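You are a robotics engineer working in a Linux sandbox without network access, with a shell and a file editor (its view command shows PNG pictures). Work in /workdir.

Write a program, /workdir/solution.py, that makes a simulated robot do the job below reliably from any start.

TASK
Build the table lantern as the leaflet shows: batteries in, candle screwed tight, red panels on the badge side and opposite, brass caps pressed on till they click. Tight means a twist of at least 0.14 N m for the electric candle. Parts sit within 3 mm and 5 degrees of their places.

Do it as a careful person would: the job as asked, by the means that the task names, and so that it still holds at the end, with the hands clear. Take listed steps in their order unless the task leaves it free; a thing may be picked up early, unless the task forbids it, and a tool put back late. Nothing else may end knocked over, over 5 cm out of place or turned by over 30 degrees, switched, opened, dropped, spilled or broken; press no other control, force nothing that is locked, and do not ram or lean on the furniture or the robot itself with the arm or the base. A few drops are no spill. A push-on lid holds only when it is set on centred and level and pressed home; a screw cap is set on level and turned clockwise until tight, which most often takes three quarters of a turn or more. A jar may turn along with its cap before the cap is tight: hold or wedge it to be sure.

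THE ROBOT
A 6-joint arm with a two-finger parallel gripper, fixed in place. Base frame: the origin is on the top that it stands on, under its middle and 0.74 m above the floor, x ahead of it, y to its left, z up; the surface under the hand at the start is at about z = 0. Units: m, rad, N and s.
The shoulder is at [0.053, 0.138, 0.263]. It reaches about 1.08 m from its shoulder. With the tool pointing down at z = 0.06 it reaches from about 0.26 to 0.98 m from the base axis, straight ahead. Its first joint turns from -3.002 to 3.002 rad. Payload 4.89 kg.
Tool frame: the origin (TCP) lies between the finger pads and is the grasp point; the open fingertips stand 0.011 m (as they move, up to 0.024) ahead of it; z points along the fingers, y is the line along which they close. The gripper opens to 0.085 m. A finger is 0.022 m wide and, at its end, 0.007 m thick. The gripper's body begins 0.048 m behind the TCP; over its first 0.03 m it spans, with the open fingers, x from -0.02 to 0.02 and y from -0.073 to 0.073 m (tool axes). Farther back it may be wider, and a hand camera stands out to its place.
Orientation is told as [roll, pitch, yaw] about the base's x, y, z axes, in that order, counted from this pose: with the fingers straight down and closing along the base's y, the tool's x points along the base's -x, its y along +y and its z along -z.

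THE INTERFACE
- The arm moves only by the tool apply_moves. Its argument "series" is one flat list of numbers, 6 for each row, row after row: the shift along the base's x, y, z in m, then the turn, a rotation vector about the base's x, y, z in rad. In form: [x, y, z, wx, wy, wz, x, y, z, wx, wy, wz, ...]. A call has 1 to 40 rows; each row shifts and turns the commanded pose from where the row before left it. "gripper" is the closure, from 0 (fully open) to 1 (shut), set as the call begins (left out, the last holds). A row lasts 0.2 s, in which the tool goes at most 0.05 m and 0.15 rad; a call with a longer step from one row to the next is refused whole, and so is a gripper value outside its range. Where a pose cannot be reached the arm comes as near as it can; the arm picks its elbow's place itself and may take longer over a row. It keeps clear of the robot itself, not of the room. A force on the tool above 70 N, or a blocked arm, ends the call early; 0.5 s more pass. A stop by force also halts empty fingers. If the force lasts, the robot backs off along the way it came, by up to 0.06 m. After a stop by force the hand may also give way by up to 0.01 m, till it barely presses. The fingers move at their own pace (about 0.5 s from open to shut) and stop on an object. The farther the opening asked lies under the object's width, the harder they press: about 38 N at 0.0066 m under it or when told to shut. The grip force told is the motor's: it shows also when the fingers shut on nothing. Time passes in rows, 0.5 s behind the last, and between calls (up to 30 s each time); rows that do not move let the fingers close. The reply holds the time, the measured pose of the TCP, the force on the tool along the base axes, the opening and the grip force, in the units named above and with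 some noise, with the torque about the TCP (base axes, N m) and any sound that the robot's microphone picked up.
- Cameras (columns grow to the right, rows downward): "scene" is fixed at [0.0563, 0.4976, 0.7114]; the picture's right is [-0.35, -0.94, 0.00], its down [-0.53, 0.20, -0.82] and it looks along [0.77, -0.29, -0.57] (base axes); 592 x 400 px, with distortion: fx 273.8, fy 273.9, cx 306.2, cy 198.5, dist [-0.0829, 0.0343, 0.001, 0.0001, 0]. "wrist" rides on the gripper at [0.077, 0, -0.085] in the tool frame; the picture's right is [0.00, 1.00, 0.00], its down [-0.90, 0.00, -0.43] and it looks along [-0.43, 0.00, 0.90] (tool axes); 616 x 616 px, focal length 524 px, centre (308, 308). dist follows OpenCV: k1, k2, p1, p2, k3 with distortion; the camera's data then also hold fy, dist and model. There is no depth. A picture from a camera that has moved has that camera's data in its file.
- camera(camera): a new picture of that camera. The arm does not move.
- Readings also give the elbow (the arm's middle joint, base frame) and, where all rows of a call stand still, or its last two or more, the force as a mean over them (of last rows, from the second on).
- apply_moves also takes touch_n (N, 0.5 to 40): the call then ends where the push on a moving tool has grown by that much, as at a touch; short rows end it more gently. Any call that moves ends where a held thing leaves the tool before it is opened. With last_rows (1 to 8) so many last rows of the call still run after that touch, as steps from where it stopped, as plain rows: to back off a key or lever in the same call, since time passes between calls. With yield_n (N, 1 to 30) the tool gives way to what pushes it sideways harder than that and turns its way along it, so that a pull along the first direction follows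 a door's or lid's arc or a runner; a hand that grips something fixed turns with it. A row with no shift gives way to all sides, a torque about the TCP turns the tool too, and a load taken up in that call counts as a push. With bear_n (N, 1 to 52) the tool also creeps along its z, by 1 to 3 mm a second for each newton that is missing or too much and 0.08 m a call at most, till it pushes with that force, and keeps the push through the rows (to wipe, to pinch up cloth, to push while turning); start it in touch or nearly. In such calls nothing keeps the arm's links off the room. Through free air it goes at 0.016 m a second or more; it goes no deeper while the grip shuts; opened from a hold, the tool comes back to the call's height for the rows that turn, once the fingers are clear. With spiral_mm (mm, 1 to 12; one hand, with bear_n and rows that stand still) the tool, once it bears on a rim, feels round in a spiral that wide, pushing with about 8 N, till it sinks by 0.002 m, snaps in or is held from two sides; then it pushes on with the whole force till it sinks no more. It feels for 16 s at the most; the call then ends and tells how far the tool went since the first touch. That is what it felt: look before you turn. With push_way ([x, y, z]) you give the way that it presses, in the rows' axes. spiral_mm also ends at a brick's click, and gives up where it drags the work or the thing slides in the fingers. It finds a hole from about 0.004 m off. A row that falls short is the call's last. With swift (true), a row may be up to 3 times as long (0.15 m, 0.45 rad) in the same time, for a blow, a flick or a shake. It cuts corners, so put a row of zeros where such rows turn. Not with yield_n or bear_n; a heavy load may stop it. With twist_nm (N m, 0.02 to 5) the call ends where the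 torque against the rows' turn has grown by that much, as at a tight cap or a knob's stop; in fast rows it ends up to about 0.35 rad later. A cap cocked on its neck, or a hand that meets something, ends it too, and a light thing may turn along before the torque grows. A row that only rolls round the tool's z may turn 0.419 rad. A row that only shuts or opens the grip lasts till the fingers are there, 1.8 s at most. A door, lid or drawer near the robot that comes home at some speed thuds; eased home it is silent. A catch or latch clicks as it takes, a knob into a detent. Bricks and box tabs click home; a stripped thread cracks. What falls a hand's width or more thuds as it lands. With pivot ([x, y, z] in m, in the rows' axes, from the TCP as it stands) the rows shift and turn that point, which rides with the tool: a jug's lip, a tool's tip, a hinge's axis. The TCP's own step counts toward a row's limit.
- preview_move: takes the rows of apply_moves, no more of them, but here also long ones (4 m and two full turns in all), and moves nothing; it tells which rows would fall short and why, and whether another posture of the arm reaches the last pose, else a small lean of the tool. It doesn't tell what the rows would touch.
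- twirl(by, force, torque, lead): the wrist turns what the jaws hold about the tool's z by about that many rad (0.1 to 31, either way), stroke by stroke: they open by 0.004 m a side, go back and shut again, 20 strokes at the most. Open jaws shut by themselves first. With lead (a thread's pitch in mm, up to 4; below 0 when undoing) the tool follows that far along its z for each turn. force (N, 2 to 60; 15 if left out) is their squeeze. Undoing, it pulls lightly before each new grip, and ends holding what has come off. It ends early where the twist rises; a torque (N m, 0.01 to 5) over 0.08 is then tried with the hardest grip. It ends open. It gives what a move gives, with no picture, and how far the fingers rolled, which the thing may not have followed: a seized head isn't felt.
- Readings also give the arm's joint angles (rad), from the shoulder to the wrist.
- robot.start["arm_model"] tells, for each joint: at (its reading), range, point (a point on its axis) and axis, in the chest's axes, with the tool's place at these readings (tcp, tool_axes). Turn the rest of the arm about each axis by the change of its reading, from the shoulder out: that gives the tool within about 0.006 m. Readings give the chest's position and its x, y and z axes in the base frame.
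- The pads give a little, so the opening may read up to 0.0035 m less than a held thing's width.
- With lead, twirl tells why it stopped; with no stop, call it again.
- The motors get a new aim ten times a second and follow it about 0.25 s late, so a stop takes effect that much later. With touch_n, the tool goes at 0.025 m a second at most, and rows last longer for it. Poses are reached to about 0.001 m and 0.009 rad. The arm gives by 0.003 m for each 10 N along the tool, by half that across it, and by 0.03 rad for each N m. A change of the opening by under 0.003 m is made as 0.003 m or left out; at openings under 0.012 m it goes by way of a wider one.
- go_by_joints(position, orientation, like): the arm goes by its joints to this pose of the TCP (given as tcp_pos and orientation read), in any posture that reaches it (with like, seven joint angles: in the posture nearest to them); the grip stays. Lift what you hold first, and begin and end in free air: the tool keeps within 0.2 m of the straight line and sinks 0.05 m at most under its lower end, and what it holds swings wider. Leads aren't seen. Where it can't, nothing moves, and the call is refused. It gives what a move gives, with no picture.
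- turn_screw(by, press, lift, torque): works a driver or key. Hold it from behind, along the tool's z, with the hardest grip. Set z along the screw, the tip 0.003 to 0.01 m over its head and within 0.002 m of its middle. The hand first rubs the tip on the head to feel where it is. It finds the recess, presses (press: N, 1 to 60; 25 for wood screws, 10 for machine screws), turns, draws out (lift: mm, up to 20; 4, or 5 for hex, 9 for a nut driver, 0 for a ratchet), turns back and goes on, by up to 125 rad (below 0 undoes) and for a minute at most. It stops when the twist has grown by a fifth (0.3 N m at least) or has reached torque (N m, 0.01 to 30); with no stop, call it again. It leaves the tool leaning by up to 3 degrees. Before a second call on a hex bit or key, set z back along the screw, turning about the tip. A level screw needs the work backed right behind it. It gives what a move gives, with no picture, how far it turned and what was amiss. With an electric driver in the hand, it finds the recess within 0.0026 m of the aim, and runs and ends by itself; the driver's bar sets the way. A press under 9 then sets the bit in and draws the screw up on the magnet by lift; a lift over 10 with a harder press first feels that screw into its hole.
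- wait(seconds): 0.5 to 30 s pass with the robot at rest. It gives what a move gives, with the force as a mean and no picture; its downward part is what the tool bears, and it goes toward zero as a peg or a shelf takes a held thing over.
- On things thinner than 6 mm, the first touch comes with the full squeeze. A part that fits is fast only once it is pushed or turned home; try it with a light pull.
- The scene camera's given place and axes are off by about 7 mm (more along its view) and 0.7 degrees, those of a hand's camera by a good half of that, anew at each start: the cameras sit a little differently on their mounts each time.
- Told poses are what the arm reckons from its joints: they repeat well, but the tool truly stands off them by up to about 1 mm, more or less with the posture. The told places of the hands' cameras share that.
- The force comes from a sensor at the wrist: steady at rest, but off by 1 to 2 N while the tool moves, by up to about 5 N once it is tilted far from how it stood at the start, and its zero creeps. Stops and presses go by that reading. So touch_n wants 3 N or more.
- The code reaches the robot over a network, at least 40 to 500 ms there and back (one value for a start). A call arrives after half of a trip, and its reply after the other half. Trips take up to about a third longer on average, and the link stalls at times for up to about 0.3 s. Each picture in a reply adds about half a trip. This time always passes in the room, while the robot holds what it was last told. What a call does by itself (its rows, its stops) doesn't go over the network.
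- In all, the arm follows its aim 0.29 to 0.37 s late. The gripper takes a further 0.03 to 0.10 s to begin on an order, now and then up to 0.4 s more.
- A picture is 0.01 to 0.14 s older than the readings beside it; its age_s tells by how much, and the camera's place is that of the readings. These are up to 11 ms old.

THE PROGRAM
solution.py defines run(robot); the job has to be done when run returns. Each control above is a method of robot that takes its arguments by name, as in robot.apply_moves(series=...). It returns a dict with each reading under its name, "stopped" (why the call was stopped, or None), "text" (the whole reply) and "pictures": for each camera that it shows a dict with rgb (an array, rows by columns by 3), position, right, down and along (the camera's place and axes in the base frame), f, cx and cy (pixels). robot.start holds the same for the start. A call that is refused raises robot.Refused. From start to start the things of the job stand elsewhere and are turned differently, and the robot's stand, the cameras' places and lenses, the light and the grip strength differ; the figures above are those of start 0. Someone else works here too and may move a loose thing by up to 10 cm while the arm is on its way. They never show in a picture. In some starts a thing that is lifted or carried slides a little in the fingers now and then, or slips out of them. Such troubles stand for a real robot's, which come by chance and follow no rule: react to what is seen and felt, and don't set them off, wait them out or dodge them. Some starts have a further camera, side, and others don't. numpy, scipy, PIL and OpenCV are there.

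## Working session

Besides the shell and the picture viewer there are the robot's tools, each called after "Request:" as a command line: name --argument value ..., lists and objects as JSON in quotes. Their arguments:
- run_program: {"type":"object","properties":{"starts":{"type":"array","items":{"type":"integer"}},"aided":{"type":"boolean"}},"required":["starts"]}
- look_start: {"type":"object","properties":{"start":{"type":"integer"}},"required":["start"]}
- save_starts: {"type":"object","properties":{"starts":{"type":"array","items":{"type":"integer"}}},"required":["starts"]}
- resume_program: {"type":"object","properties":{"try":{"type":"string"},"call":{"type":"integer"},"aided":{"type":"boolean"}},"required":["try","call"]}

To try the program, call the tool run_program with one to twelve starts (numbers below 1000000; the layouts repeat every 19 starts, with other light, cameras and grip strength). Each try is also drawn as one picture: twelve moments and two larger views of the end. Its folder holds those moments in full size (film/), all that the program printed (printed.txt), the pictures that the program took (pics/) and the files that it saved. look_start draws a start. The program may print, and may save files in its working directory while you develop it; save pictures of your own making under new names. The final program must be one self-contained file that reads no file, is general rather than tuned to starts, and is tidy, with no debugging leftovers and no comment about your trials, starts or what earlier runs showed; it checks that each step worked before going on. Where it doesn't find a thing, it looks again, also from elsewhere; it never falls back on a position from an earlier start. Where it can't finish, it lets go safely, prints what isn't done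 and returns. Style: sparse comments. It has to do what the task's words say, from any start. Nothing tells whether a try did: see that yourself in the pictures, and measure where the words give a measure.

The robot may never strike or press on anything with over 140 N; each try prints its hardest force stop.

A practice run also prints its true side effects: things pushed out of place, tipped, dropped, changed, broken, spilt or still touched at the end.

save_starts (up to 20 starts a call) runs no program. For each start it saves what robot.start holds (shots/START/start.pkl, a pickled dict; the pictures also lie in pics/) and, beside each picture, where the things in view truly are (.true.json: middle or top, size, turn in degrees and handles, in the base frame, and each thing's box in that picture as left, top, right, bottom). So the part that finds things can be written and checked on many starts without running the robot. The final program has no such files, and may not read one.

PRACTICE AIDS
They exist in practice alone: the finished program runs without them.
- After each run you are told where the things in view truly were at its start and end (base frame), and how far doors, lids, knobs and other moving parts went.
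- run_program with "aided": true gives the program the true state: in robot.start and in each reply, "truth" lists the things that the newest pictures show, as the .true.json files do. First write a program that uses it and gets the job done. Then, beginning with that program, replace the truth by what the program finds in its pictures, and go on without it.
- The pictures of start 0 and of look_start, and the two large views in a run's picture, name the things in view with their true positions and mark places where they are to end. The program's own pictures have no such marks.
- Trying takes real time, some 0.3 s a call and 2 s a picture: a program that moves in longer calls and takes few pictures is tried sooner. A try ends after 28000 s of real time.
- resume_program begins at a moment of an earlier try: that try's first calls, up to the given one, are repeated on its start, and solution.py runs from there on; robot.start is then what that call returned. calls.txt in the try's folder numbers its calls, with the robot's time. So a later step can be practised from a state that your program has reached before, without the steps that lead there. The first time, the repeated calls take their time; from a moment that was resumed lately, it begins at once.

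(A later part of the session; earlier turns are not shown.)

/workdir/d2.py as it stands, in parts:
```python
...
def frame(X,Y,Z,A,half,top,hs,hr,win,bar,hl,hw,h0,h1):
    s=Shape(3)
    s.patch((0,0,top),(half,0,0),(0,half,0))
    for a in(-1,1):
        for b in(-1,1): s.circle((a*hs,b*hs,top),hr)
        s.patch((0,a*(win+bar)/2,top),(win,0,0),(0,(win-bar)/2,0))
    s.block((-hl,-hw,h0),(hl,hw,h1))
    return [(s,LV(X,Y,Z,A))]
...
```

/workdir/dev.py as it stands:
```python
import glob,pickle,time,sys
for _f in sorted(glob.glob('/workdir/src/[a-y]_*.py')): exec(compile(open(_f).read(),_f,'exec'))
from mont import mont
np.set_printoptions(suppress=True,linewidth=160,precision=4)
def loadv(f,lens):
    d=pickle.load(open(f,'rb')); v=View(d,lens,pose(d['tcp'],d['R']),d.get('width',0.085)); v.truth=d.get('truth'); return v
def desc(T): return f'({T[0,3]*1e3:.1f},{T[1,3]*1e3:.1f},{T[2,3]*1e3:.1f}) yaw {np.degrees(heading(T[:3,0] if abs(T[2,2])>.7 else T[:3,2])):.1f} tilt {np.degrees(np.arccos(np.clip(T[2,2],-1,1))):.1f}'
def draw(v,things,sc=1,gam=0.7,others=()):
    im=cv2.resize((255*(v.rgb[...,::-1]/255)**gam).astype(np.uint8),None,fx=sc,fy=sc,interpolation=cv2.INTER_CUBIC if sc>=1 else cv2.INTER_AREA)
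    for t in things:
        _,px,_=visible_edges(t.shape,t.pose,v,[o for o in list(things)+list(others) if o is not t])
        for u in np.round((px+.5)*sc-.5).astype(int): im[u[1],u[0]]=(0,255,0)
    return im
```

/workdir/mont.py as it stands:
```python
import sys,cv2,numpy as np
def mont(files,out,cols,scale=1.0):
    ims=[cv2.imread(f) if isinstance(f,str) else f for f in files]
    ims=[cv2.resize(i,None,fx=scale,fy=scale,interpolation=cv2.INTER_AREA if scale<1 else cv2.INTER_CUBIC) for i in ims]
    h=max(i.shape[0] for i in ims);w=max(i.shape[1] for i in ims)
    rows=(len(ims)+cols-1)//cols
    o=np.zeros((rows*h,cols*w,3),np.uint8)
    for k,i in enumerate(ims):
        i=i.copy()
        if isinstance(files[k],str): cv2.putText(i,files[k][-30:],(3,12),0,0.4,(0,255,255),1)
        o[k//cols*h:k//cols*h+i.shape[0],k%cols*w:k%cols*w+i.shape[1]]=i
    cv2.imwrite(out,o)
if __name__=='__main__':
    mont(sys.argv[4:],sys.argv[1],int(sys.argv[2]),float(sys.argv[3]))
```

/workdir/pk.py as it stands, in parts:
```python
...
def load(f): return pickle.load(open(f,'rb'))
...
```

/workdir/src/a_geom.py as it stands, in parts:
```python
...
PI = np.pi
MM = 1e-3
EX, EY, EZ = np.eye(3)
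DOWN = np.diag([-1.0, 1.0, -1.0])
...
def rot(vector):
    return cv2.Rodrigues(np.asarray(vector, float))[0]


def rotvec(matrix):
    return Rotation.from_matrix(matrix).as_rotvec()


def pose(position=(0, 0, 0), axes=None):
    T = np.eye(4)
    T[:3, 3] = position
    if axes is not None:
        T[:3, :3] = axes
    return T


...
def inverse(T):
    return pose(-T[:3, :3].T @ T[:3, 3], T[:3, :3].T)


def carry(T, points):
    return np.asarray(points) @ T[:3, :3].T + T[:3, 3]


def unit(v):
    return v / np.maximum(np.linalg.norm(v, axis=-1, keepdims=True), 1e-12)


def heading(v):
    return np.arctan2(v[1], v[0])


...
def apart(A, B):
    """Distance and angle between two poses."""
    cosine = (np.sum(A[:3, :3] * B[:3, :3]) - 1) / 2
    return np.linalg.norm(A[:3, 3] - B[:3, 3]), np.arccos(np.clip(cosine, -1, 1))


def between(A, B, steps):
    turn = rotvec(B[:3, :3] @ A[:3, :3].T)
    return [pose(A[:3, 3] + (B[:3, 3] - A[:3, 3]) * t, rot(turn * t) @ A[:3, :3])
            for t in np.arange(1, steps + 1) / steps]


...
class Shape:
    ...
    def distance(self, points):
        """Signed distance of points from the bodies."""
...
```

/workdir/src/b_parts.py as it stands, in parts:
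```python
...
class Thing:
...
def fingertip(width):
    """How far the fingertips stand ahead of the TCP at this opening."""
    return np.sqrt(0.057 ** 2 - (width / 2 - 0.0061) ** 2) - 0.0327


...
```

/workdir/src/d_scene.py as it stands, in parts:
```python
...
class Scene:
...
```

```bash
cd /workdir && cat base0.py && cat solution.py | tail -80 && cat t2.py t3.py && ls runs runs/006_start22 | head -80
```

```text
import numpy as np, cv2, pickle, time
from scipy.spatial.transform import Rotation as Rot
R0=np.diag([-1.,1,-1])
def Rof(o): return Rot.from_euler('xyz',o).as_matrix()@R0
def Rz(a): return Rot.from_rotvec([0,0,a]).as_matrix()
def Ry(a): return Rot.from_rotvec([0,a,0]).as_matrix()
def Rx(a): return Rot.from_rotvec([a,0,0]).as_matrix()
class A:
    def __init__(s,robot):
        s.r=robot; s.last=robot.start; s.n=0
    @property
    def p(s): return np.array(s.last['tcp_pos'])
    @property
    def R(s): return Rof(s.last['orientation'])
    def go(s,p,R=None,step=0.045,**k):
        R=s.R if R is None else R
        d=np.array(p)-s.p; w=Rot.from_matrix(R@s.R.T).as_rotvec()
        n=max(1,int(np.ceil(max(np.linalg.norm(d)/step,np.linalg.norm(w)/0.14))))
        t=time.time()
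        s.last=s.r.apply_moves(series=[float(x) for x in np.tile(np.r_[d,w]/n,n)],**k)
        print('go',np.round(p,4),'->',s.last['tcp_pos'],s.last['orientation'],s.last['stopped'],s.last['contact_force'],s.last['joint angles'],list(s.last['pictures']),round(time.time()-t,2))
        return s.last
    def snap(s,name,cam='wrist'):
        r=s.r.camera(camera=cam)
        d=dict(r['pictures'][cam]); d['tcp']=s.p; d['R']=s.R; d['truth']=r.get('truth')
        pickle.dump(d,open(name+'.pkl','wb'))
        return r
BX,SZ,L1,L2,L3,OFF,LT=0.06,0.263,0.425,0.392,0.1,0.134,0.242
def ik(p,R):
    z=R[:,2]; W=np.array(p)-LT*z-[BX,0,SZ]
    r=np.hypot(W[0],W[1]); q1=np.arctan2(W[1],W[0])-np.arcsin(OFF/r)
    ex=np.array([np.cos(q1),np.sin(q1),0]); ey=np.array([-np.sin(q1),np.cos(q1),0])
    q5=np.arccos(z@ey); ph=np.arctan2(-z@ex,-z[2])
    u=np.cos(ph)*ex+[0,0,-np.sin(ph)]
    P=W-L3*u; a,b=P@ex,P[2]
    c=(a*a+b*b-L1*L1-L2*L2)/(2*L1*L2)
    if abs(c)>0.995: return None
    q3=np.arccos(c); q2=np.arctan2(a,b)-np.arctan2(L2*np.sin(q3),L1+L2*c)
    q6=np.arctan2(np.cross(-u,R[:,0])@z,-u@R[:,0])
    return np.array([q1,q2,q3,q2+q3-ph,q5,q6])
def fk(q):
    q1,q2,q3,q4,q5,q6=q; ph=q2+q3-q4
    R=Rz(q1)@Ry(ph)@Rx(np.pi/2-q5)@R0@Rz(q6)
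    W=Rz(q1)@[L1*np.sin(q2)+L2*np.sin(q2+q3)+L3*np.cos(ph),OFF,L1*np.cos(q2)+L2*np.cos(q2+q3)-L3*np.sin(ph)]+[BX,0,SZ]
    return W+LT*R[:,2],R
class B(A):
    def __init__(s,robot):
        A.__init__(s,robot); s.cp=s.p; s.cR=s.R
    def rows(s,poses,**k):
        ser=[]
        for p,R in poses:
            ser+=[float(x) for x in np.r_[p-s.cp,Rot.from_matrix(R@s.cR.T).as_rotvec()]]; s.cp,s.cR=np.array(p),R
        for i in range(0,len(ser),240): s.last=s.r.apply_moves(series=ser[i:i+240],**k)
        q=np.delete(s.last['joint angles'],2)
        print('t',s.last['time_s'],'cmd',np.round(s.cp,4),'err',np.round((s.p-s.cp)*1e3,1),np.round(Rot.from_matrix(s.R@s.cR.T).as_rotvec()*1e3),'fk',np.round((fk(q)[0]-s.p)*1e3,1),s.last['stopped'],s.last['contact_force'],s.last['torque'],s.last['width'],s.last['grasp_force'])
        return s.last
    def jgo(s,p,R,**k):
        qa,qb=ik(s.cp,s.cR),ik(p,R)
        if qb is None or abs(qb[5])>3.02: print('UNREACH',p); return None
        for n in range(1,200):
            ps=[fk(qa+(qb-qa)*t) for t in np.linspace(0,1,n+1)]
            if all(np.linalg.norm(b[0]-a[0])<0.048 and Rot.from_matrix(b[1]@a[1].T).magnitude()<0.145 for a,b in zip(ps,ps[1:])): break
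        return s.rows(ps[1:],**k)
    def lin(s,p,R=None,step=0.045,**k):
        R=s.cR if R is None else R
        d=np.array(p)-s.cp; w=Rot.from_matrix(R@s.cR.T).as_rotvec()
        n=max(1,int(np.ceil(max(np.linalg.norm(d)/step,np.linalg.norm(w)/0.14))))
        return s.rows([(s.cp+d*t,Rot.from_rotvec(w*t).as_matrix()@s.cR) for t in np.arange(1,n+1)/n],**k)
    def hop(s,p,R,h=0.30):
        if ik(p,R) is None or abs(ik(p,R)[5])>3.02: print('UNREACH',p); return False
        p=np.array(p)
        def up(p,R):
            p=np.r_[p[:2],max(h,p[2])]
            while ik(p,R) is None: p[:2]*=0.99
            return p
        s.lin(up(s.cp,s.cR)); s.jgo(up(p,R),R); s.lin(p); return True
    def view(s,name,tgt,dist,yaw,pitch=0,h=0.3):
        R=Rz(yaw)@Ry(pitch)@R0
        al=R@[-0.43,0,0.903]
        p=np.array(tgt)-dist*al-R@[0.077,0,-0.085]
        if s.hop(p,R,h):
            s.last=s.r.wait(seconds=0.5); s.snap(name)
        d=np.array(p)-s.p; w=Rot.from_matrix(R@s.R.T).as_rotvec()
        n=max(1,int(np.ceil(max(np.linalg.norm(d)/step,np.linalg.norm(w)/0.14))))
        t=time.time()
        s.last=s.r.apply_moves(series=[float(x) for x in np.tile(np.r_[d,w]/n,n)],**k)
        print('go',np.round(p,4),'->',s.last['tcp_pos'],s.last['orientation'],s.last['stopped'],s.last['contact_force'],s.last['joint angles'],list(s.last['pictures']),round(time.time()-t,2))
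        return s.last
    def snap(s,name,cam='wrist'):
        r=s.r.camera(camera=cam)
        d=dict(r['pictures'][cam]); d['tcp']=s.p; d['R']=s.R; d['truth']=r.get('truth')
        pickle.dump(d,open(name+'.pkl','wb'))
        return r
BX,SZ,L1,L2,L3,OFF,LT=0.06,0.263,0.425,0.392,0.1,0.134,0.242
def ik(p,R):
    z=R[:,2]; W=np.array(p)-LT*z-[BX,0,SZ]
    r=np.hypot(W[0],W[1]); q1=np.arctan2(W[1],W[0])-np.arcsin(OFF/r)
    ex=np.array([np.cos(q1),np.sin(q1),0]); ey=np.array([-np.sin(q1),np.cos(q1),0])
    q5=np.arccos(z@ey); ph=np.arctan2(-z@ex,-z[2])
    u=np.cos(ph)*ex+[0,0,-np.sin(ph)]
    P=W-L3*u; a,b=P@ex,P[2]
    c=(a*a+b*b-L1*L1-L2*L2)/(2*L1*L2)
    if abs(c)>0.995: return None
    q3=np.arccos(c); q2=np.arctan2(a,b)-np.arctan2(L2*np.sin(q3),L1+L2*c)
    q6=np.arctan2(np.cross(-u,R[:,0])@z,-u@R[:,0])
    return np.array([q1,q2,q3,q2+q3-ph,q5,q6])
def fk(q):
    q1,q2,q3,q4,q5,q6=q; ph=q2+q3-q4
    R=Rz(q1)@Ry(ph)@Rx(np.pi/2-q5)@R0@Rz(q6)
    W=Rz(q1)@[L1*np.sin(q2)+L2*np.sin(q2+q3)+L3*np.cos(ph),OFF,L1*np.cos(q2)+L2*np.cos(q2+q3)-L3*np.sin(ph)]+[BX,0,SZ]
    return W+LT*R[:,2],R
class B(A):
    def __init__(s,robot):
        A.__init__(s,robot); s.cp=s.p; s.cR=s.R
    def rows(s,poses,**k):
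        ser=[]
        for p,R in poses:
            ser+=[float(x) for x in np.r_[p-s.cp,Rot.from_matrix(R@s.cR.T).as_rotvec()]]; s.cp,s.cR=np.array(p),R
        for i in range(0,len(ser),240): s.last=s.r.apply_moves(series=ser[i:i+240],**k)
        q=np.delete(s.last['joint angles'],2)
        print('t',s.last['time_s'],'cmd',np.round(s.cp,4),'err',np.round((s.p-s.cp)*1e3,1),np.round(Rot.from_matrix(s.R@s.cR.T).as_rotvec()*1e3),'fk',np.round((fk(q)[0]-s.p)*1e3,1),s.last['stopped'],s.last['contact_force'],s.last['torque'],s.last['width'],s.last['grasp_force'])
        return s.last
    def jgo(s,p,R,**k):
        qa,qb=ik(s.cp,s.cR),ik(p,R)
        if qb is None or abs(qb[5])>3.02: print('UNREACH',p); return None
        for n in range(1,200):
            ps=[fk(qa+(qb-qa)*t) for t in np.linspace(0,1,n+1)]
            if all(np.linalg.norm(b[0]-a[0])<0.048 and Rot.from_matrix(b[1]@a[1].T).magnitude()<0.145 for a,b in zip(ps,ps[1:])): break
        return s.rows(ps[1:],**k)
    def lin(s,p,R=None,step=0.045,**k):
        R=s.cR if R is None else R
        d=np.array(p)-s.cp; w=Rot.from_matrix(R@s.cR.T).as_rotvec()
        n=max(1,int(np.ceil(max(np.linalg.norm(d)/step,np.linalg.norm(w)/0.14))))
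        return s.rows([(s.cp+d*t,Rot.from_rotvec(w*t).as_matrix()@s.cR) for t in np.arange(1,n+1)/n],**k)
    def hop(s,p,R,h=0.30):
        if ik(p,R) is None or abs(ik(p,R)[5])>3.02: print('UNREACH',p); return False
        p=np.array(p)
        def up(p,R):
            p=np.r_[p[:2],max(h,p[2])]
            while ik(p,R) is None: p[:2]*=0.99
            return p
        s.lin(up(s.cp,s.cR)); s.jgo(up(p,R),R); s.lin(p); return True
    def view(s,name,tgt,dist,yaw,pitch=0,h=0.3):
        R=Rz(yaw)@Ry(pitch)@R0
        al=R@[-0.43,0,0.903]
        p=np.array(tgt)-dist*al-R@[0.077,0,-0.085]
        if s.hop(p,R,h):
            s.last=s.r.wait(seconds=0.5); s.snap(name)
def run(robot):
    import builtins
    global print
    print=lambda *a,**k:None
    a=B(robot)
    a.lin([*a.cp[:2],0.42])
    n=0
    for r,pitch,azs in ((0.40,0.44,(-50,-17,17,50)),(0.60,0.12,(45,27,9,-9,-27,-45))):
        for az in np.radians(azs):
            a.jgo([BX+r*np.cos(az),r*np.sin(az),0.42],Rz(az)@Ry(pitch)@R0); a.lin(a.cp); rr=a.snap('s%d'%n); n+=1
    b=[t for t in robot.camera(camera='scene')['truth'] if t['name']=='lantern base'][0]['centre']
    az=np.arctan2(b[1],b[0]-BX)
    for k,y in enumerate((2.0,0.5,-1.0,-2.5)):
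        a.view('b%d'%k,b,0.29,az+y,0,h=0.42 if k==0 else 0.25)
from dev import *
import os
ims=[]
for d in sorted(glob.glob('runs/00[56]_start*')):
    lens=Lens(); vs=[loadv(f'{d}/s{k}.pkl',lens) for k in range(10)]
    bs=[loadv(f,lens) for f in sorted(glob.glob(d+'/b?.pkl'))]
    P=Plan(vs,(0.05,-0.85),(1.05,0.75))
    c=[]
    for z in (-0.02,0,0.02,0.04):
        for T in P.matches(SHAPES['base'],level(0,0,z),PI/2,2):
            c+=[fit(SHAPES['base'],T@turned(EZ,a),vs,(.01,.01,.01,0,0,.1),reach=0.008) for a in (0,PI/2)]
    c.sort(key=lambda f:-f.score)
    f=fit(SHAPES['base'],c[0].pose,vs+bs,(.01,.01,.01,0,0,.1),reach=0.012,lens=lens)
    f=fit(SHAPES['base'],f.pose,vs+bs,(.01,.01,.01,0,0,.1),reach=0.003,lens=lens)
    a=np.linspace(0,2*PI,60); ring=np.concatenate([carry(f.pose,np.c_[r*np.cos(a),r*np.sin(a),0*a]) for r in (0.12,0.14)])
    s=np.concatenate([sample(v.tints(),v.project(ring))[v.sees(ring,[Thing('base',f.pose)])] for v in vs+bs])
    w=s[:,0]-s[:,2]; lens.cast=np.median(s[w<np.percentile(w,60)],axis=0)
    print(d[-7:],[ (t['centre'],t['yaw']) for t in bs[0].truth if t['name']=='lantern base'],desc(f.pose),round(f.score,2),(lens.error[:3,3]*1e3).round(1),(rotvec(lens.error[:3,:3])*1e3).round(1),np.exp(lens.cast).round())
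    pickle.dump((lens.error,lens.cast,f.pose),open(d+'_cal.pkl' if 0 else 'v/'+os.path.basename(d)+'.cal','wb'))
    if d[-2:] in ('17','22','32','t0'):
        v=vs[{'17':3,'t0':2}.get(d[-2:],7)]; t=v.tints()
        g=lambda x:cv2.applyColorMap(np.clip(x*255,0,255).astype(np.uint8),cv2.COLORMAP_JET)
        ims+=[v.rgb[...,::-1],g((t[...,1]-t[...,2])/1.5),g((t[...,1]-t[...,0])/1.6+.5),g(t[...,1]/2+.5)]
mont(ims,'v/a.png',4,0.6)
from dev import *
import os
ims=[]
for d in sorted(glob.glob('runs/00[56]_start*')):
    lens=Lens(); vs=[loadv(f'{d}/s{k}.pkl',lens) for k in range(10)]+[loadv(f,lens) for f in sorted(glob.glob(d+'/b?.pkl'))]
    lens.error,lens.cast,T=pickle.load(open('v/'+os.path.basename(d)+'.cal','rb'))
    S=Scene(); S.z=T[2,3]; S.things=[Thing('base',T)]
    P=Plan(vs,(0.05,-0.85),(1.05,0.75)); t=time.time()
    o=d[-7:]
    for k in ('leaflet',):
        f=S.find_flat(k,P); S.add_found(k,f,1); o+=f' {k} {[round(x.score,2) for x in f[:2]]}'
    for k in RACKS: o+=f' {k} {S.find_rack(k,P):.2f}'
    o+=str([round(np.degrees(heading(p.pose[:3,0]))) for p in S.all('post')])
    for k in ('frame','holder'):
        f=S.find_flat(k,P); S.add_found(k,f,1); o+=f' {k} {[round(x.score,2) for x in f[:2]]}'
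    o+=f' t={time.time()-t:.0f}\n      '
    for k,n in (('candle',1),('battery',2),('cap',4)):
        f=S.find_round(k,vs); a=S.add_found(k,f,n)
        sc=[[ (round(x.score,2),'U' if t_.upright else 'L') for x in f if x.pose is t_.pose][0] for t_ in a]
        rest=[round(x.score,2) for x in f if all(np.linalg.norm(Thing(k,x.pose).centre-t_.centre)>0.01 or x.pose[:3,2]@t_.pose[:3,2]<0.9 for t_ in a)]
        o+=f' {k} {sc} next {rest[:1]} n={len(f)}'
    print(o,f't={time.time()-t:.0f}',flush=True)
    pickle.dump([(t.kind,t.pose,t.rack) for t in S.things],open('v/'+os.path.basename(d)+'.sc','wb'))
runs:
002_start1
003_start1
004_start1
005_start0
005_start12
005_start17
005_start4
006_start19
006_start22
006_start26
006_start28
006_start32
006_start35

runs/006_start22:
b0.pkl
b1.pkl
b2.pkl
b3.pkl
calls.txt
film
film.png
pics
printed.txt
s0.pkl
s1.pkl
s2.pkl
s3.pkl
s4.pkl
s5.pkl
s6.pkl
s7.pkl
s8.pkl
s9.pkl
solution.py
```

View /workdir/runs/006_start22/film.png

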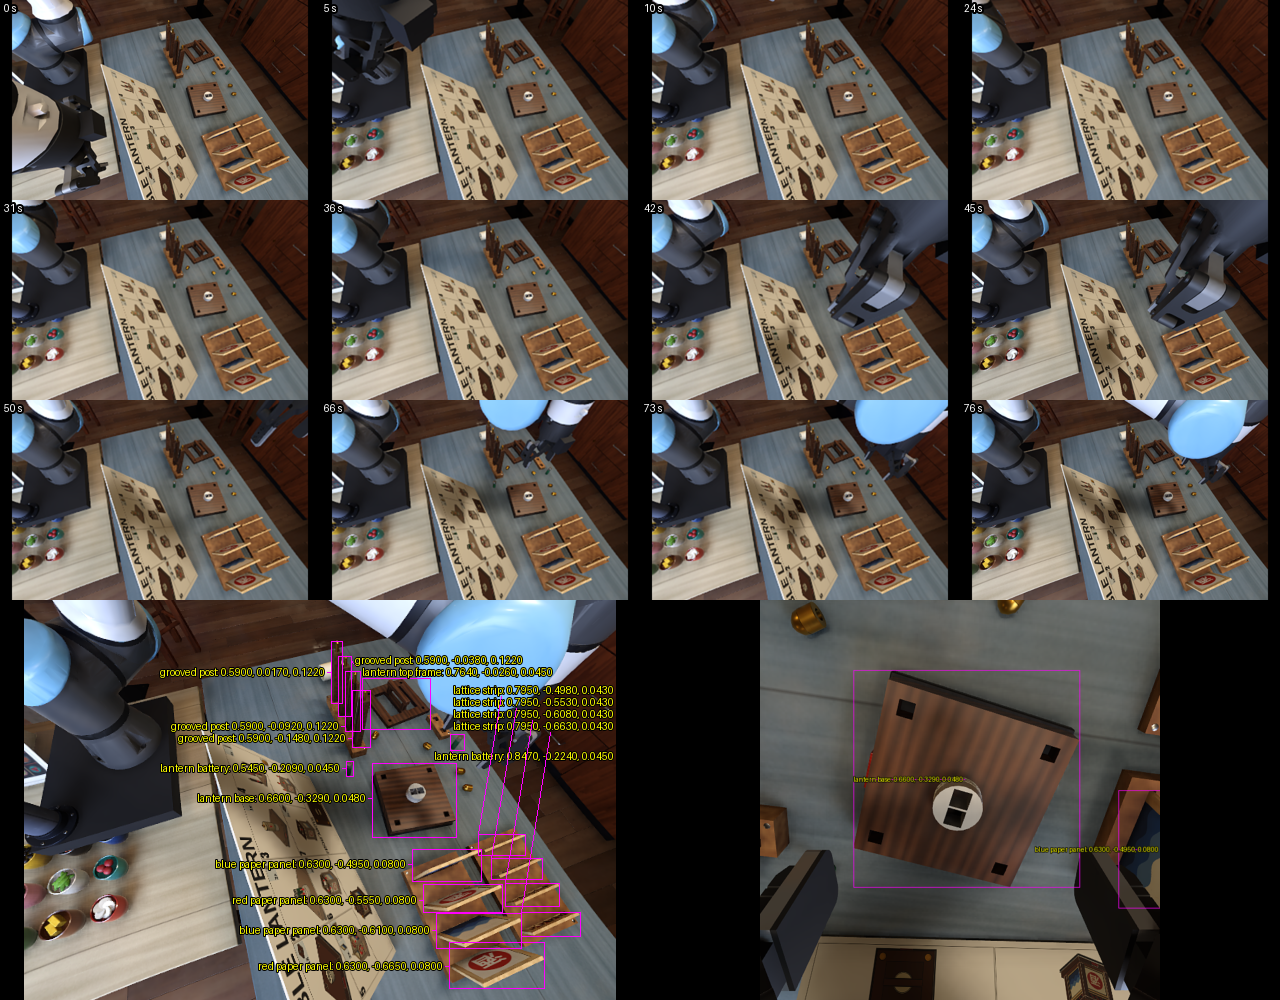

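View /workdir/start0/pics/000_scene.png

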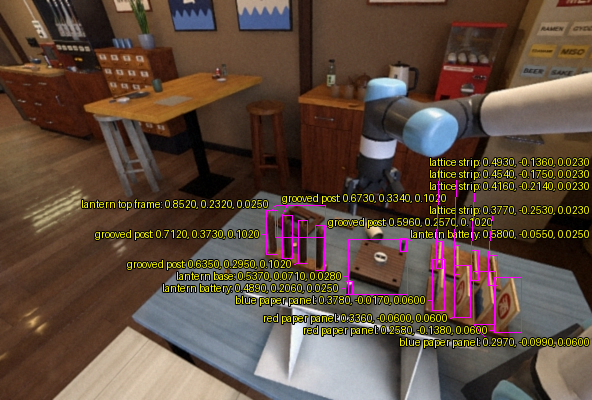

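```bash
cd /workdir && ls v shots shots/1 shots/1/pics && cat shots/1/pics/*scene.true.json | python3 -c "
import json,sys
for t in json.load(sys.stdin): print(t)
" | head -50
```

```text
shots:
0
1
10
11
12
13
14
15
16
17
18
19
2
3
4
5
6
7
8
9

shots/1:
pics
start.pkl

shots/1/pics:
000_scene.json
000_scene.png
000_scene.true.json
000_side.json
000_side.png
000_side.true.json
000_wrist.json
000_wrist.png
000_wrist.true.json

v:
005_start0.cal
005_start0.sc
005_start12.cal
005_start12.sc
005_start17.cal
005_start17.sc
005_start4.cal
005_start4.sc
006_start19.cal
006_start19.sc
006_start22.cal
006_start22.sc
006_start26.cal
006_start26.sc
006_start28.cal
006_start28.sc
006_start32.cal
006_start32.sc
006_start35.cal
006_start35.sc
1.png
2.png
3.png
4.png
5.png
6.png
7.png
a.png
b.png
c.png
time_s
things
```

```bash
cd /workdir && python3 -c "
import pickle,numpy as np
for s in (0,1,4,7,12,19):
    d=pickle.load(open(f'shots/{s}/start.pkl','rb'))
    m=d['arm_model']
    print(s,d['tcp_pos'],d['orientation'],d['chest position'],d['chest axes'][0],d['joint angles'])
print(m)
print(d.keys())
import json
j=json.load(open('shots/1/pics/000_scene.true.json'))
for t in j['things'][:30]: print(t)
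"; cat runs/006_start22/calls.txt | head -8
```

```text
0 [0.5204, 0.1585, 0.2912] [0.0, 0.0, 0.0] [0.0001, 0.0, 0.2628] [1.0, 0.0004, 0.0] [0.052, 0.019, 0.0, 1.958, 1.977, 1.571, 0.052]
1 [0.4953, -0.0068, 0.2849] [0.0, -0.002, 0.0] [-0.0, -0.0002, 0.2629] [1.0, 0.0, 0.0] [-0.33, -0.105, 0.0, 2.093, 1.99, 1.569, -0.33]
4 [0.4514, 0.1384, 0.3217] [0.0, 0.0, -0.002] [0.0001, 0.0001, 0.2628] [1.0, 0.0, 0.0] [0.012, -0.192, 0.0, 2.065, 1.873, 1.571, 0.012]
7 [0.3704, -0.2252, 0.2853] [0.0, 0.0, 0.0] [-0.0001, -0.0001, 0.263] [1.0, 0.0, 0.0] [-0.984, -0.246, 0.0, 2.204, 1.957, 1.571, -0.984]
12 [0.4904, -0.3627, 0.3773] [0.0, 0.0, 0.0] [0.0, 0.0001, 0.263] [1.0, 0.0, 0.0] [-0.941, 0.141, 0.0, 1.593, 1.735, 1.571, -0.941]
19 [0.6158, 0.2159, 0.3533] [0.0, 0.0, 0.0] [-0.0, 0.0001, 0.2629] [1.0, 0.0, 0.0] [0.145, 0.232, 0.0, 1.548, 1.78, 1.571, 0.143]
{'at': [0.14399, 0.23161, 0.0, 1.54846, 1.78076, 1.57115, 0.14382], 'range': [[-2.96706, 2.96706], [-1.65806, 1.95477], [0.0, 0.0], [0.03491, 2.86234], [-1.15192, 4.76475], [-2.96706, 2.96706], [-3.05433, 3.05433]], 'point': [[0.06, 0.0, 0.0], [0.0402, 0.1366, 0.0], [0.0402, 0.1366, 0.0], [0.1555, 0.0209, 0.4137], [0.535, 0.076, 0.3323], [0.5168, 0.2016, 0.3323], [0.6158, 0.216, 0.2324]], 'axis': [[0.0, 0.0, 1.0], [-0.1435, 0.9896, 0.0], [0.0, 0.0, 0.0], [-0.1435, 0.9896, 0.0], [0.1435, -0.9896, 0.0], [-0.9896, -0.1435, -0.0008], [0.0008, -0.0002, -1.0]], 'slides': [False, False, False, False, False, False, False], 'tcp': [0.6159, 0.2159, 0.0903], 'tool_axes': [[-1.0, -0.0001, -0.0008], [-0.0001, 1.0, -0.0002], [0.0008, -0.0002, -1.0]]}
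dict_keys(['stopped', 'text', 'time_s', 'tcp_pos', 'orientation', 'contact_force', 'torque', 'width', 'grasp_force', 'joint angles', 'elbow', 'chest position', 'chest axes', 'pictures', 'arm_model'])
{'name': 'lantern base', 'centre': [0.68, -0.32, 0.048], 'size': [0.156, 0.156, 0.055], 'yaw': 90.0, 'tilt': 0, 'foot_top_z': [0.02, 0.075], 'box': [284, 184, 383, 269]}
{'name': 'lantern battery', 'centre': [0.893, 0.029, 0.045], 'size': [0.014, 0.014, 0.05], 'yaw': -117.0, 'tilt': 0, 'foot_top_z': [0.02, 0.071], 'box': [254, 118, 261, 135]}
{'name': 'lantern battery', 'centre': [0.862, -0.25, 0.045], 'size': [0.014, 0.014, 0.05], 'yaw': 68.0, 'tilt': 0, 'foot_top_z': [0.02, 0.071], 'box': [339, 153, 346, 172]}
{'name': 'grooved post', 'centre': [0.59, -0.148, 0.122], 'size': [0.018, 0.018, 0.194], 'yaw': 90.0, 'tilt': 0, 'foot_top_z': [0.025, 0.219], 'box': [225, 148, 248, 221]}
{'name': 'grooved post', 'centre': [0.59, -0.092, 0.122], 'size': [0.018, 0.018, 0.194], 'yaw': 180.0, 'tilt': 0, 'foot_top_z': [0.025, 0.219], 'box': [201, 138, 228, 212]}
{'name': 'grooved post', 'centre': [0.59, -0.038, 0.122], 'size': [0.018, 0.018, 0.194], 'yaw': 90.0, 'tilt': 0, 'foot_top_z': [0.025, 0.219], 'box': [179, 131, 208, 202]}
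{'name': 'grooved post', 'centre': [0.59, 0.017, 0.122], 'size': [0.018, 0.018, 0.194], 'yaw': 0.0, 'tilt': 0, 'foot_top_z': [0.025, 0.219], 'box': [159, 123, 190, 194]}
{'name': 'red paper panel', 'centre': [0.63, -0.665, 0.08], 'size': [0.107, 0.005, 0.112], 'yaw': 180.0, 'tilt': 3, 'foot_top_z': [0.024, 0.136], 'box': [501, 259, 541, 344]}
{'name': 'lattice strip', 'centre': [0.795, -0.662, 0.043], 'size': [0.107, 0.005, 0.037], 'yaw': 180.0, 'tilt': 0, 'foot_top_z': [0.024, 0.061], 'box': [510, 222, 522, 269]}
{'name': 'blue paper panel', 'centre': [0.63, -0.61, 0.08], 'size': [0.107, 0.005, 0.112], 'yaw': -180.0, 'tilt': 3, 'foot_top_z': [0.024, 0.136], 'box': [466, 246, 505, 328]}
{'name': 'lattice strip', 'centre': [0.795, -0.607, 0.043], 'size': [0.107, 0.005, 0.037], 'yaw': 180.0, 'tilt': 0, 'foot_top_z': [0.024, 0.061], 'box': [480, 212, 495, 258]}
{'name': 'red paper panel', 'centre': [0.63, -0.555, 0.08], 'size': [0.107, 0.005, 0.112], 'yaw': 180.0, 'tilt': 3, 'foot_top_z': [0.024, 0.136], 'box': [432, 233, 470, 314]}
{'name': 'lattice strip', 'centre': [0.795, -0.552, 0.043], 'size': [0.107, 0.005, 0.037], 'yaw': 180.0, 'tilt': 0, 'foot_top_z': [0.024, 0.061], 'box': [452, 204, 469, 247]}
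{'name': 'blue paper panel', 'centre': [0.63, -0.495, 0.08], 'size': [0.107, 0.005, 0.112], 'yaw': -180.0, 'tilt': 3, 'foot_top_z': [0.024, 0.136], 'box': [401, 219, 433, 299]}
{'name': 'lattice strip', 'centre': [0.795, -0.497, 0.043], 'size': [0.107, 0.005, 0.037], 'yaw': 180.0, 'tilt': 0, 'foot_top_z': [0.024, 0.061], 'box': [427, 195, 444, 237]}
{'name': 'lantern top frame', 'centre': [0.754, 0.057, 0.045], 'size': [0.146, 0.146, 0.05], 'yaw': 38.0, 'tilt': 0, 'foot_top_z': [0.02, 0.07], 'box': [188, 131, 248, 177]}
1 1.4 s apply_moves
2 3.7 s apply_moves
3 4.7 s apply_moves
4 5.0 s camera
5 8.0 s apply_moves
6 9.9 s apply_moves
7 10.2 s camera
8 12.5 s apply_moves
```

```bash
cd /workdir && cat > src/e_arm.py <<'EOF'


# ---------------------------------------------------------------- the arm

SHOULDER = np.array([0.06, 0.0, 0.263])
UPPER_ARM, FOREARM, WRIST, SIDESTEP, HAND = 0.425, 0.392, 0.1, 0.134, 0.242
JOINT_LOW = np.array([-2.4, -1.0, 0.22, -1.0, 0.3, -2.98])
JOINT_HIGH = np.array([2.0, 1.8, 2.72, 4.6, 2.84, 2.98])
OPEN = 0.085


class Trouble(Exception):
    """A step did not go as planned."""


def joints_for(T):
    """The joint angles for a tool pose with the elbow up, or None."""
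    z = T[:3, 2]
    hub = T[:3, 3] - HAND * z - SHOULDER
    swing = heading(hub) - np.arcsin(min(SIDESTEP / np.hypot(hub[0], hub[1]), 1))
    ahead, left = np.array([np.cos(swing), np.sin(swing), 0]), np.array([-np.sin(swing), np.cos(swing), 0])
    pitch = np.arctan2(-z @ ahead, -z[2])
    link = np.cos(pitch) * ahead - np.sin(pitch) * EZ
    out, up = (hub - WRIST * link) @ ahead, (hub - WRIST * link)[2]
    cosine = (out ** 2 + up ** 2 - UPPER_ARM ** 2 - FOREARM ** 2) / (2 * UPPER_ARM * FOREARM)
    if abs(cosine) > 1:
        return None
    elbow = np.arccos(cosine)
    lift = np.arctan2(out, up) - np.arctan2(FOREARM * np.sin(elbow), UPPER_ARM + FOREARM * cosine)
    roll = np.arctan2(link @ T[:3, 1], -link @ T[:3, 0])
    q = np.array([swing, lift, elbow, lift + elbow - pitch, np.arccos(np.clip(z @ left, -1, 1)), roll])
    return q if np.all((JOINT_LOW < q) & (q < JOINT_HIGH)) else None


def skeleton(q):
    """The arm's left direction, its elbow, wrist and hub, and the tool pose."""
    ahead, left = np.array([np.cos(q[0]), np.sin(q[0]), 0]), np.array([-np.sin(q[0]), np.cos(q[0]), 0])
    pitch = q[1] + q[2] - q[3]
    elbow = SHOULDER + UPPER_ARM * (np.sin(q[1]) * ahead + np.cos(q[1]) * EZ)
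    wrist = elbow + FOREARM * (np.sin(q[1] + q[2]) * ahead + np.cos(q[1] + q[2]) * EZ)
    hub = wrist + SIDESTEP * left + WRIST * (np.cos(pitch) * ahead - np.sin(pitch) * EZ)
    axes = rot(EZ * q[0]) @ rot(EY * pitch) @ rot(EX * (PI / 2 - q[4])) @ DOWN @ rot(EZ * q[5])
    return left, elbow, wrist, hub, pose(hub + HAND * axes[:, 2], axes)


def tool_at(q):
    return skeleton(q)[-1]


def beads(a, b, radius, count):
    return np.c_[a + np.linspace(0, 1, count)[:, None] * (b - a), np.full(count, radius)]


def packed(low, high):
    """Balls that fill a box given in mm."""
    low, high = np.minimum(low, high) * MM, np.maximum(low, high) * MM
    r = min(high - low) / 2
    grid = [np.linspace(a + r, b - r, 1 + int(np.ceil((b - a - 2 * r) / (1.4 * r) - 0.01))) for a, b in zip(low, high)]
    return np.array([(*p, r) for p in itertools.product(*grid)] + [(*p, 0) for p in itertools.product(*zip(low, high))])


@functools.cache
def hand_balls(width):
    """The hand at an opening given in mm, as balls in the tool's frame."""
    tip, half = fingertip(width * MM) / MM, width / 2
    boxes = [((-20, -65 - width / 10, -85), (20, 65 + width / 10, -58)), ((-20, -40, -70), (20, 40, -48)),
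             ((-58, -18, -128), (-35, 18, -92)), ((40, -16, -135), (101, 16, -88))]
    for s in (-1, 1):
        boxes += [((-11, s * half, tip - 38), (11, s * (half + 7), tip)),
                  ((-12, s * (half + 3), tip - 45), (12, s * (half + 13), tip - 12)),
                  ((-17, s * (half + 2), tip - 60), (17, s * (half + 31), tip - 42)),
                  ((-19, s * half, -70), (19, s * (53 + 0.24 * width), tip - 58))]
    return np.concatenate([packed(*box) for box in boxes] + [beads(-0.11 * EZ, -0.15 * EZ, 0.042, 3)])


def body_balls(q, width, load):
    """The arm, the hand and the points that it carries, or None where the hand is too near the arm."""
    left, elbow, wrist, hub, T = skeleton(q)
    side, z = wrist + SIDESTEP * left, T[:3, 2]
    hand = np.concatenate([hand_balls(round(width / MM)), np.c_[load, np.zeros(len(load))]])
    hand = np.c_[carry(T, hand[:, :3]), hand[:, 3]]
    limbs = np.concatenate([beads(SHOULDER - 0.12 * EZ, SHOULDER, 0.08, 3),
                            beads(SHOULDER + 0.14 * left, elbow + 0.14 * left, 0.064, 10),
                            beads(elbow, wrist, 0.05, 11)])
    if np.min(cdist(hand[:, :3], limbs[:, :3]) - hand[:, 3:] - limbs[:, 3]) < 0.015:
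        return None
    return np.concatenate([hand, limbs, beads(wrist - 0.02 * left, side, 0.048, 5),
                           beads(side + 0.2 * (side - hub), hub, 0.048, 4), beads(hub - 0.02 * z, hub + 0.07 * z, 0.048, 3)])


def joint_line(a, b):
    """Tool poses, a row apart, that take the joints straight from a to b."""
    steps = max(1, int(np.ceil(np.abs(b - a).max() / 0.14)))
    while True:
        poses = [tool_at(a + (b - a) * t) for t in np.linspace(0, 1, steps + 1)]
        most = np.max([np.divide(apart(*pair), (0.046, 0.14)) for pair in zip(poses, poses[1:])])
        if most <= 1:
            return poses[1:]
        steps = int(steps * most) + 1


def straight(A, B, stride=0.04):
    return between(A, B, max(1, int(np.ceil(np.max(np.divide(apart(A, B), (stride, min(0.14, 8 * stride))))))))


class Space:
    """Tells where the arm may go among some things, with a given opening and load."""

    def __init__(self, things, floor, width=OPEN, load=np.zeros((0, 3))):
        self.things = [(t.shape, inverse(t.pose), t.centre) for t in things]
        self.floor, self.width, self.load = floor, width, load

    def gaps(self, postures):
        """The clearance at each posture, or -1 all through if any cannot be taken."""
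        balls = []
        for q in postures:
            balls.append(None if q is None else body_balls(q, self.width, self.load))
            if balls[-1] is None:
                return np.full(len(postures), -1.0)
        centres, radii = np.array(balls)[..., :3], np.array(balls)[..., 3]
        gaps = np.minimum(centres[..., 2] - radii - self.floor, 0.04)
        for shape, back, middle in self.things:
            near = np.sum((centres - middle) ** 2, axis=-1) < (radii + shape.radius + 0.05) ** 2
            if near.any():
                gaps[near] = np.minimum(gaps[near], shape.distance(carry(back, centres[near])) - radii[near])
        return gaps.min(1)

    def gap(self, *poses):
        """The least clearance on straight lines through these tool poses."""
        way = list(poses[:1]) + [T for pair in zip(poses, poses[1:]) for T in straight(*pair, 0.015)]
        postures = [joints_for(T) for T in way]
        least = self.gaps(postures).min()
        return -1.0 if least > -1 and np.abs(np.diff(postures, axis=0)).max(initial=0) > 0.5 else least

    def open_between(self, a, b, margins):
        """Whether the joints can go straight, with more room kept the farther they are from either end."""
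        length = np.abs(b - a) @ (0.8, 0.8, 0.55, 0.35, 0.35, 0.1)
        t = np.linspace(0, 1, int(length / 0.02) + 3)
        need = np.minimum(np.minimum(margins[0] + 0.1 * length * t, margins[1] + 0.1 * length * (1 - t)), 0.025)
        return all(np.all(self.gaps(a + (b - a) * t[k::4, None]) > need[k::4] - 0.002) for k in (2, 0, 1, 3)[:len(t)])

    def route(self, A, B):
        """Postures that lead from one tool pose to the other, or None."""
        a, b = joints_for(A), joints_for(B)
        if a is None or b is None:
            return None
        first, last = self.gaps([a])[0], self.gaps([b])[0]
        if self.open_between(a, b, (first, last)):
            return [a, b]
        leaving, coming = [], []
        for height, righted in itertools.product(self.floor + np.arange(0.16, 0.56, 0.065), (False, True)):
            for T, q, margin, found, others in ((A, a, first, leaving, coming), (B, b, last, coming, leaving)):
                via = raised(T, height, righted)
                if via is None or any(np.abs(via - v).max() < 0.03 for v in found):
                    continue
                if self.open_between(q, via, (margin, 0.025)):
                    found.append(via)
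                    for other in others[:-3:-1]:
                        if self.open_between(via, other, (0.025, 0.025)):
                            return [a, via, other, b] if found is leaving else [a, other, via, b]
        return None


def raised(T, height, righted):
    """A posture with the tool over this pose, drawn in or out as far as the reach needs."""
    axes = T[:3, :3]
    if righted:
        axes = rot(unit(np.cross(axes[:, 2], -EZ)) * np.arccos(np.clip(-axes[2, 2], -1, 1))) @ axes
    for scale in (1, 0.97, 0.94, 0.9, 0.85, 0.78, 1.15, 1.4):
        q = joints_for(pose((*T[:2, 3] * scale, max(height, T[2, 3])), axes))
        if q is not None:
            return q
    return None


class Arm:
    def __init__(self, robot):
        self.robot, self.reading = robot, robot.start
        self.aim = self.tool

    @property
    def tool(self):
        return pose(self.reading["tcp_pos"], Rotation.from_euler("xyz", self.reading["orientation"]).as_matrix() @ DOWN)

    @property
    def width(self):
        return float(np.clip(self.reading["width"], 0, OPEN))

    @property
    def force(self):
        return np.array(self.reading["contact_force"])

    def follow(self, poses, **options):
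        """Sends one row for each pose. Returns why the robot stopped, if it did."""
        for first in range(0, len(poses), 40):
            series = []
            for T in poses[first:first + 40]:
                series += [*(T[:3, 3] - self.aim[:3, 3]), *rotvec(T[:3, :3] @ self.aim[:3, :3].T)]
                self.aim = T
            self.reading = self.robot.apply_moves(series=[float(v) for v in series], **options)
            if self.reading["stopped"]:
                self.aim = self.tool
                return self.reading["stopped"]
        return None

    def line(self, T, stride=0.04, rest=0, **options):
        return self.follow(straight(self.aim, T, stride) + [T] * rest, **options)

    def grip(self, width):
        self.follow([self.aim] * 2, gripper=float(np.clip(1 - width / OPEN, 0, 1)))
EOF
sed -i 's/^from scipy.spatial.transform import Rotation/from scipy.spatial.distance import cdist\nfrom scipy.spatial.transform import Rotation/' src/a_geom.py
cat > t4.py <<'EOF'
from dev import *
def scene(name):
    S=Scene()
    for k,p,r in pickle.load(open(f'v/{name}.sc','rb')):
        t=Thing(k,p); t.rack=r; S.things.append(t)
    S.z=S.things[0].pose[2,3]; return S
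if __name__=='__main__':
    S=scene('006_start22')
    print(len(hand_balls(85)),len(hand_balls(0)))
    sp=Space(S.things,S.z,0.03)
    A=pose((.795,-.66,.12),DOWN);B=pose((.545,-.21,.14),rot(EZ*-1)@DOWN)
    t=time.time(); print(sp.gap(A),sp.gap(B),time.time()-t, joints_for(A))
    A=pose((.795,-.5,.12),DOWN)
    t=time.time(); r=sp.route(A,B); print(np.array([tool_at(q)[:3,3] for q in r]),time.time()-t)
    q=joints_for(B); print(np.abs(tool_at(q)-B).max())
EOF
python3 t4.py
```

```text
270 268
-1.0 0.000936713840600345 0.0027294158935546875 None
[[ 0.795 -0.5    0.12 ]
 [ 0.545 -0.21   0.14 ]] 0.05735611915588379
1.1102230246251565e-16
```

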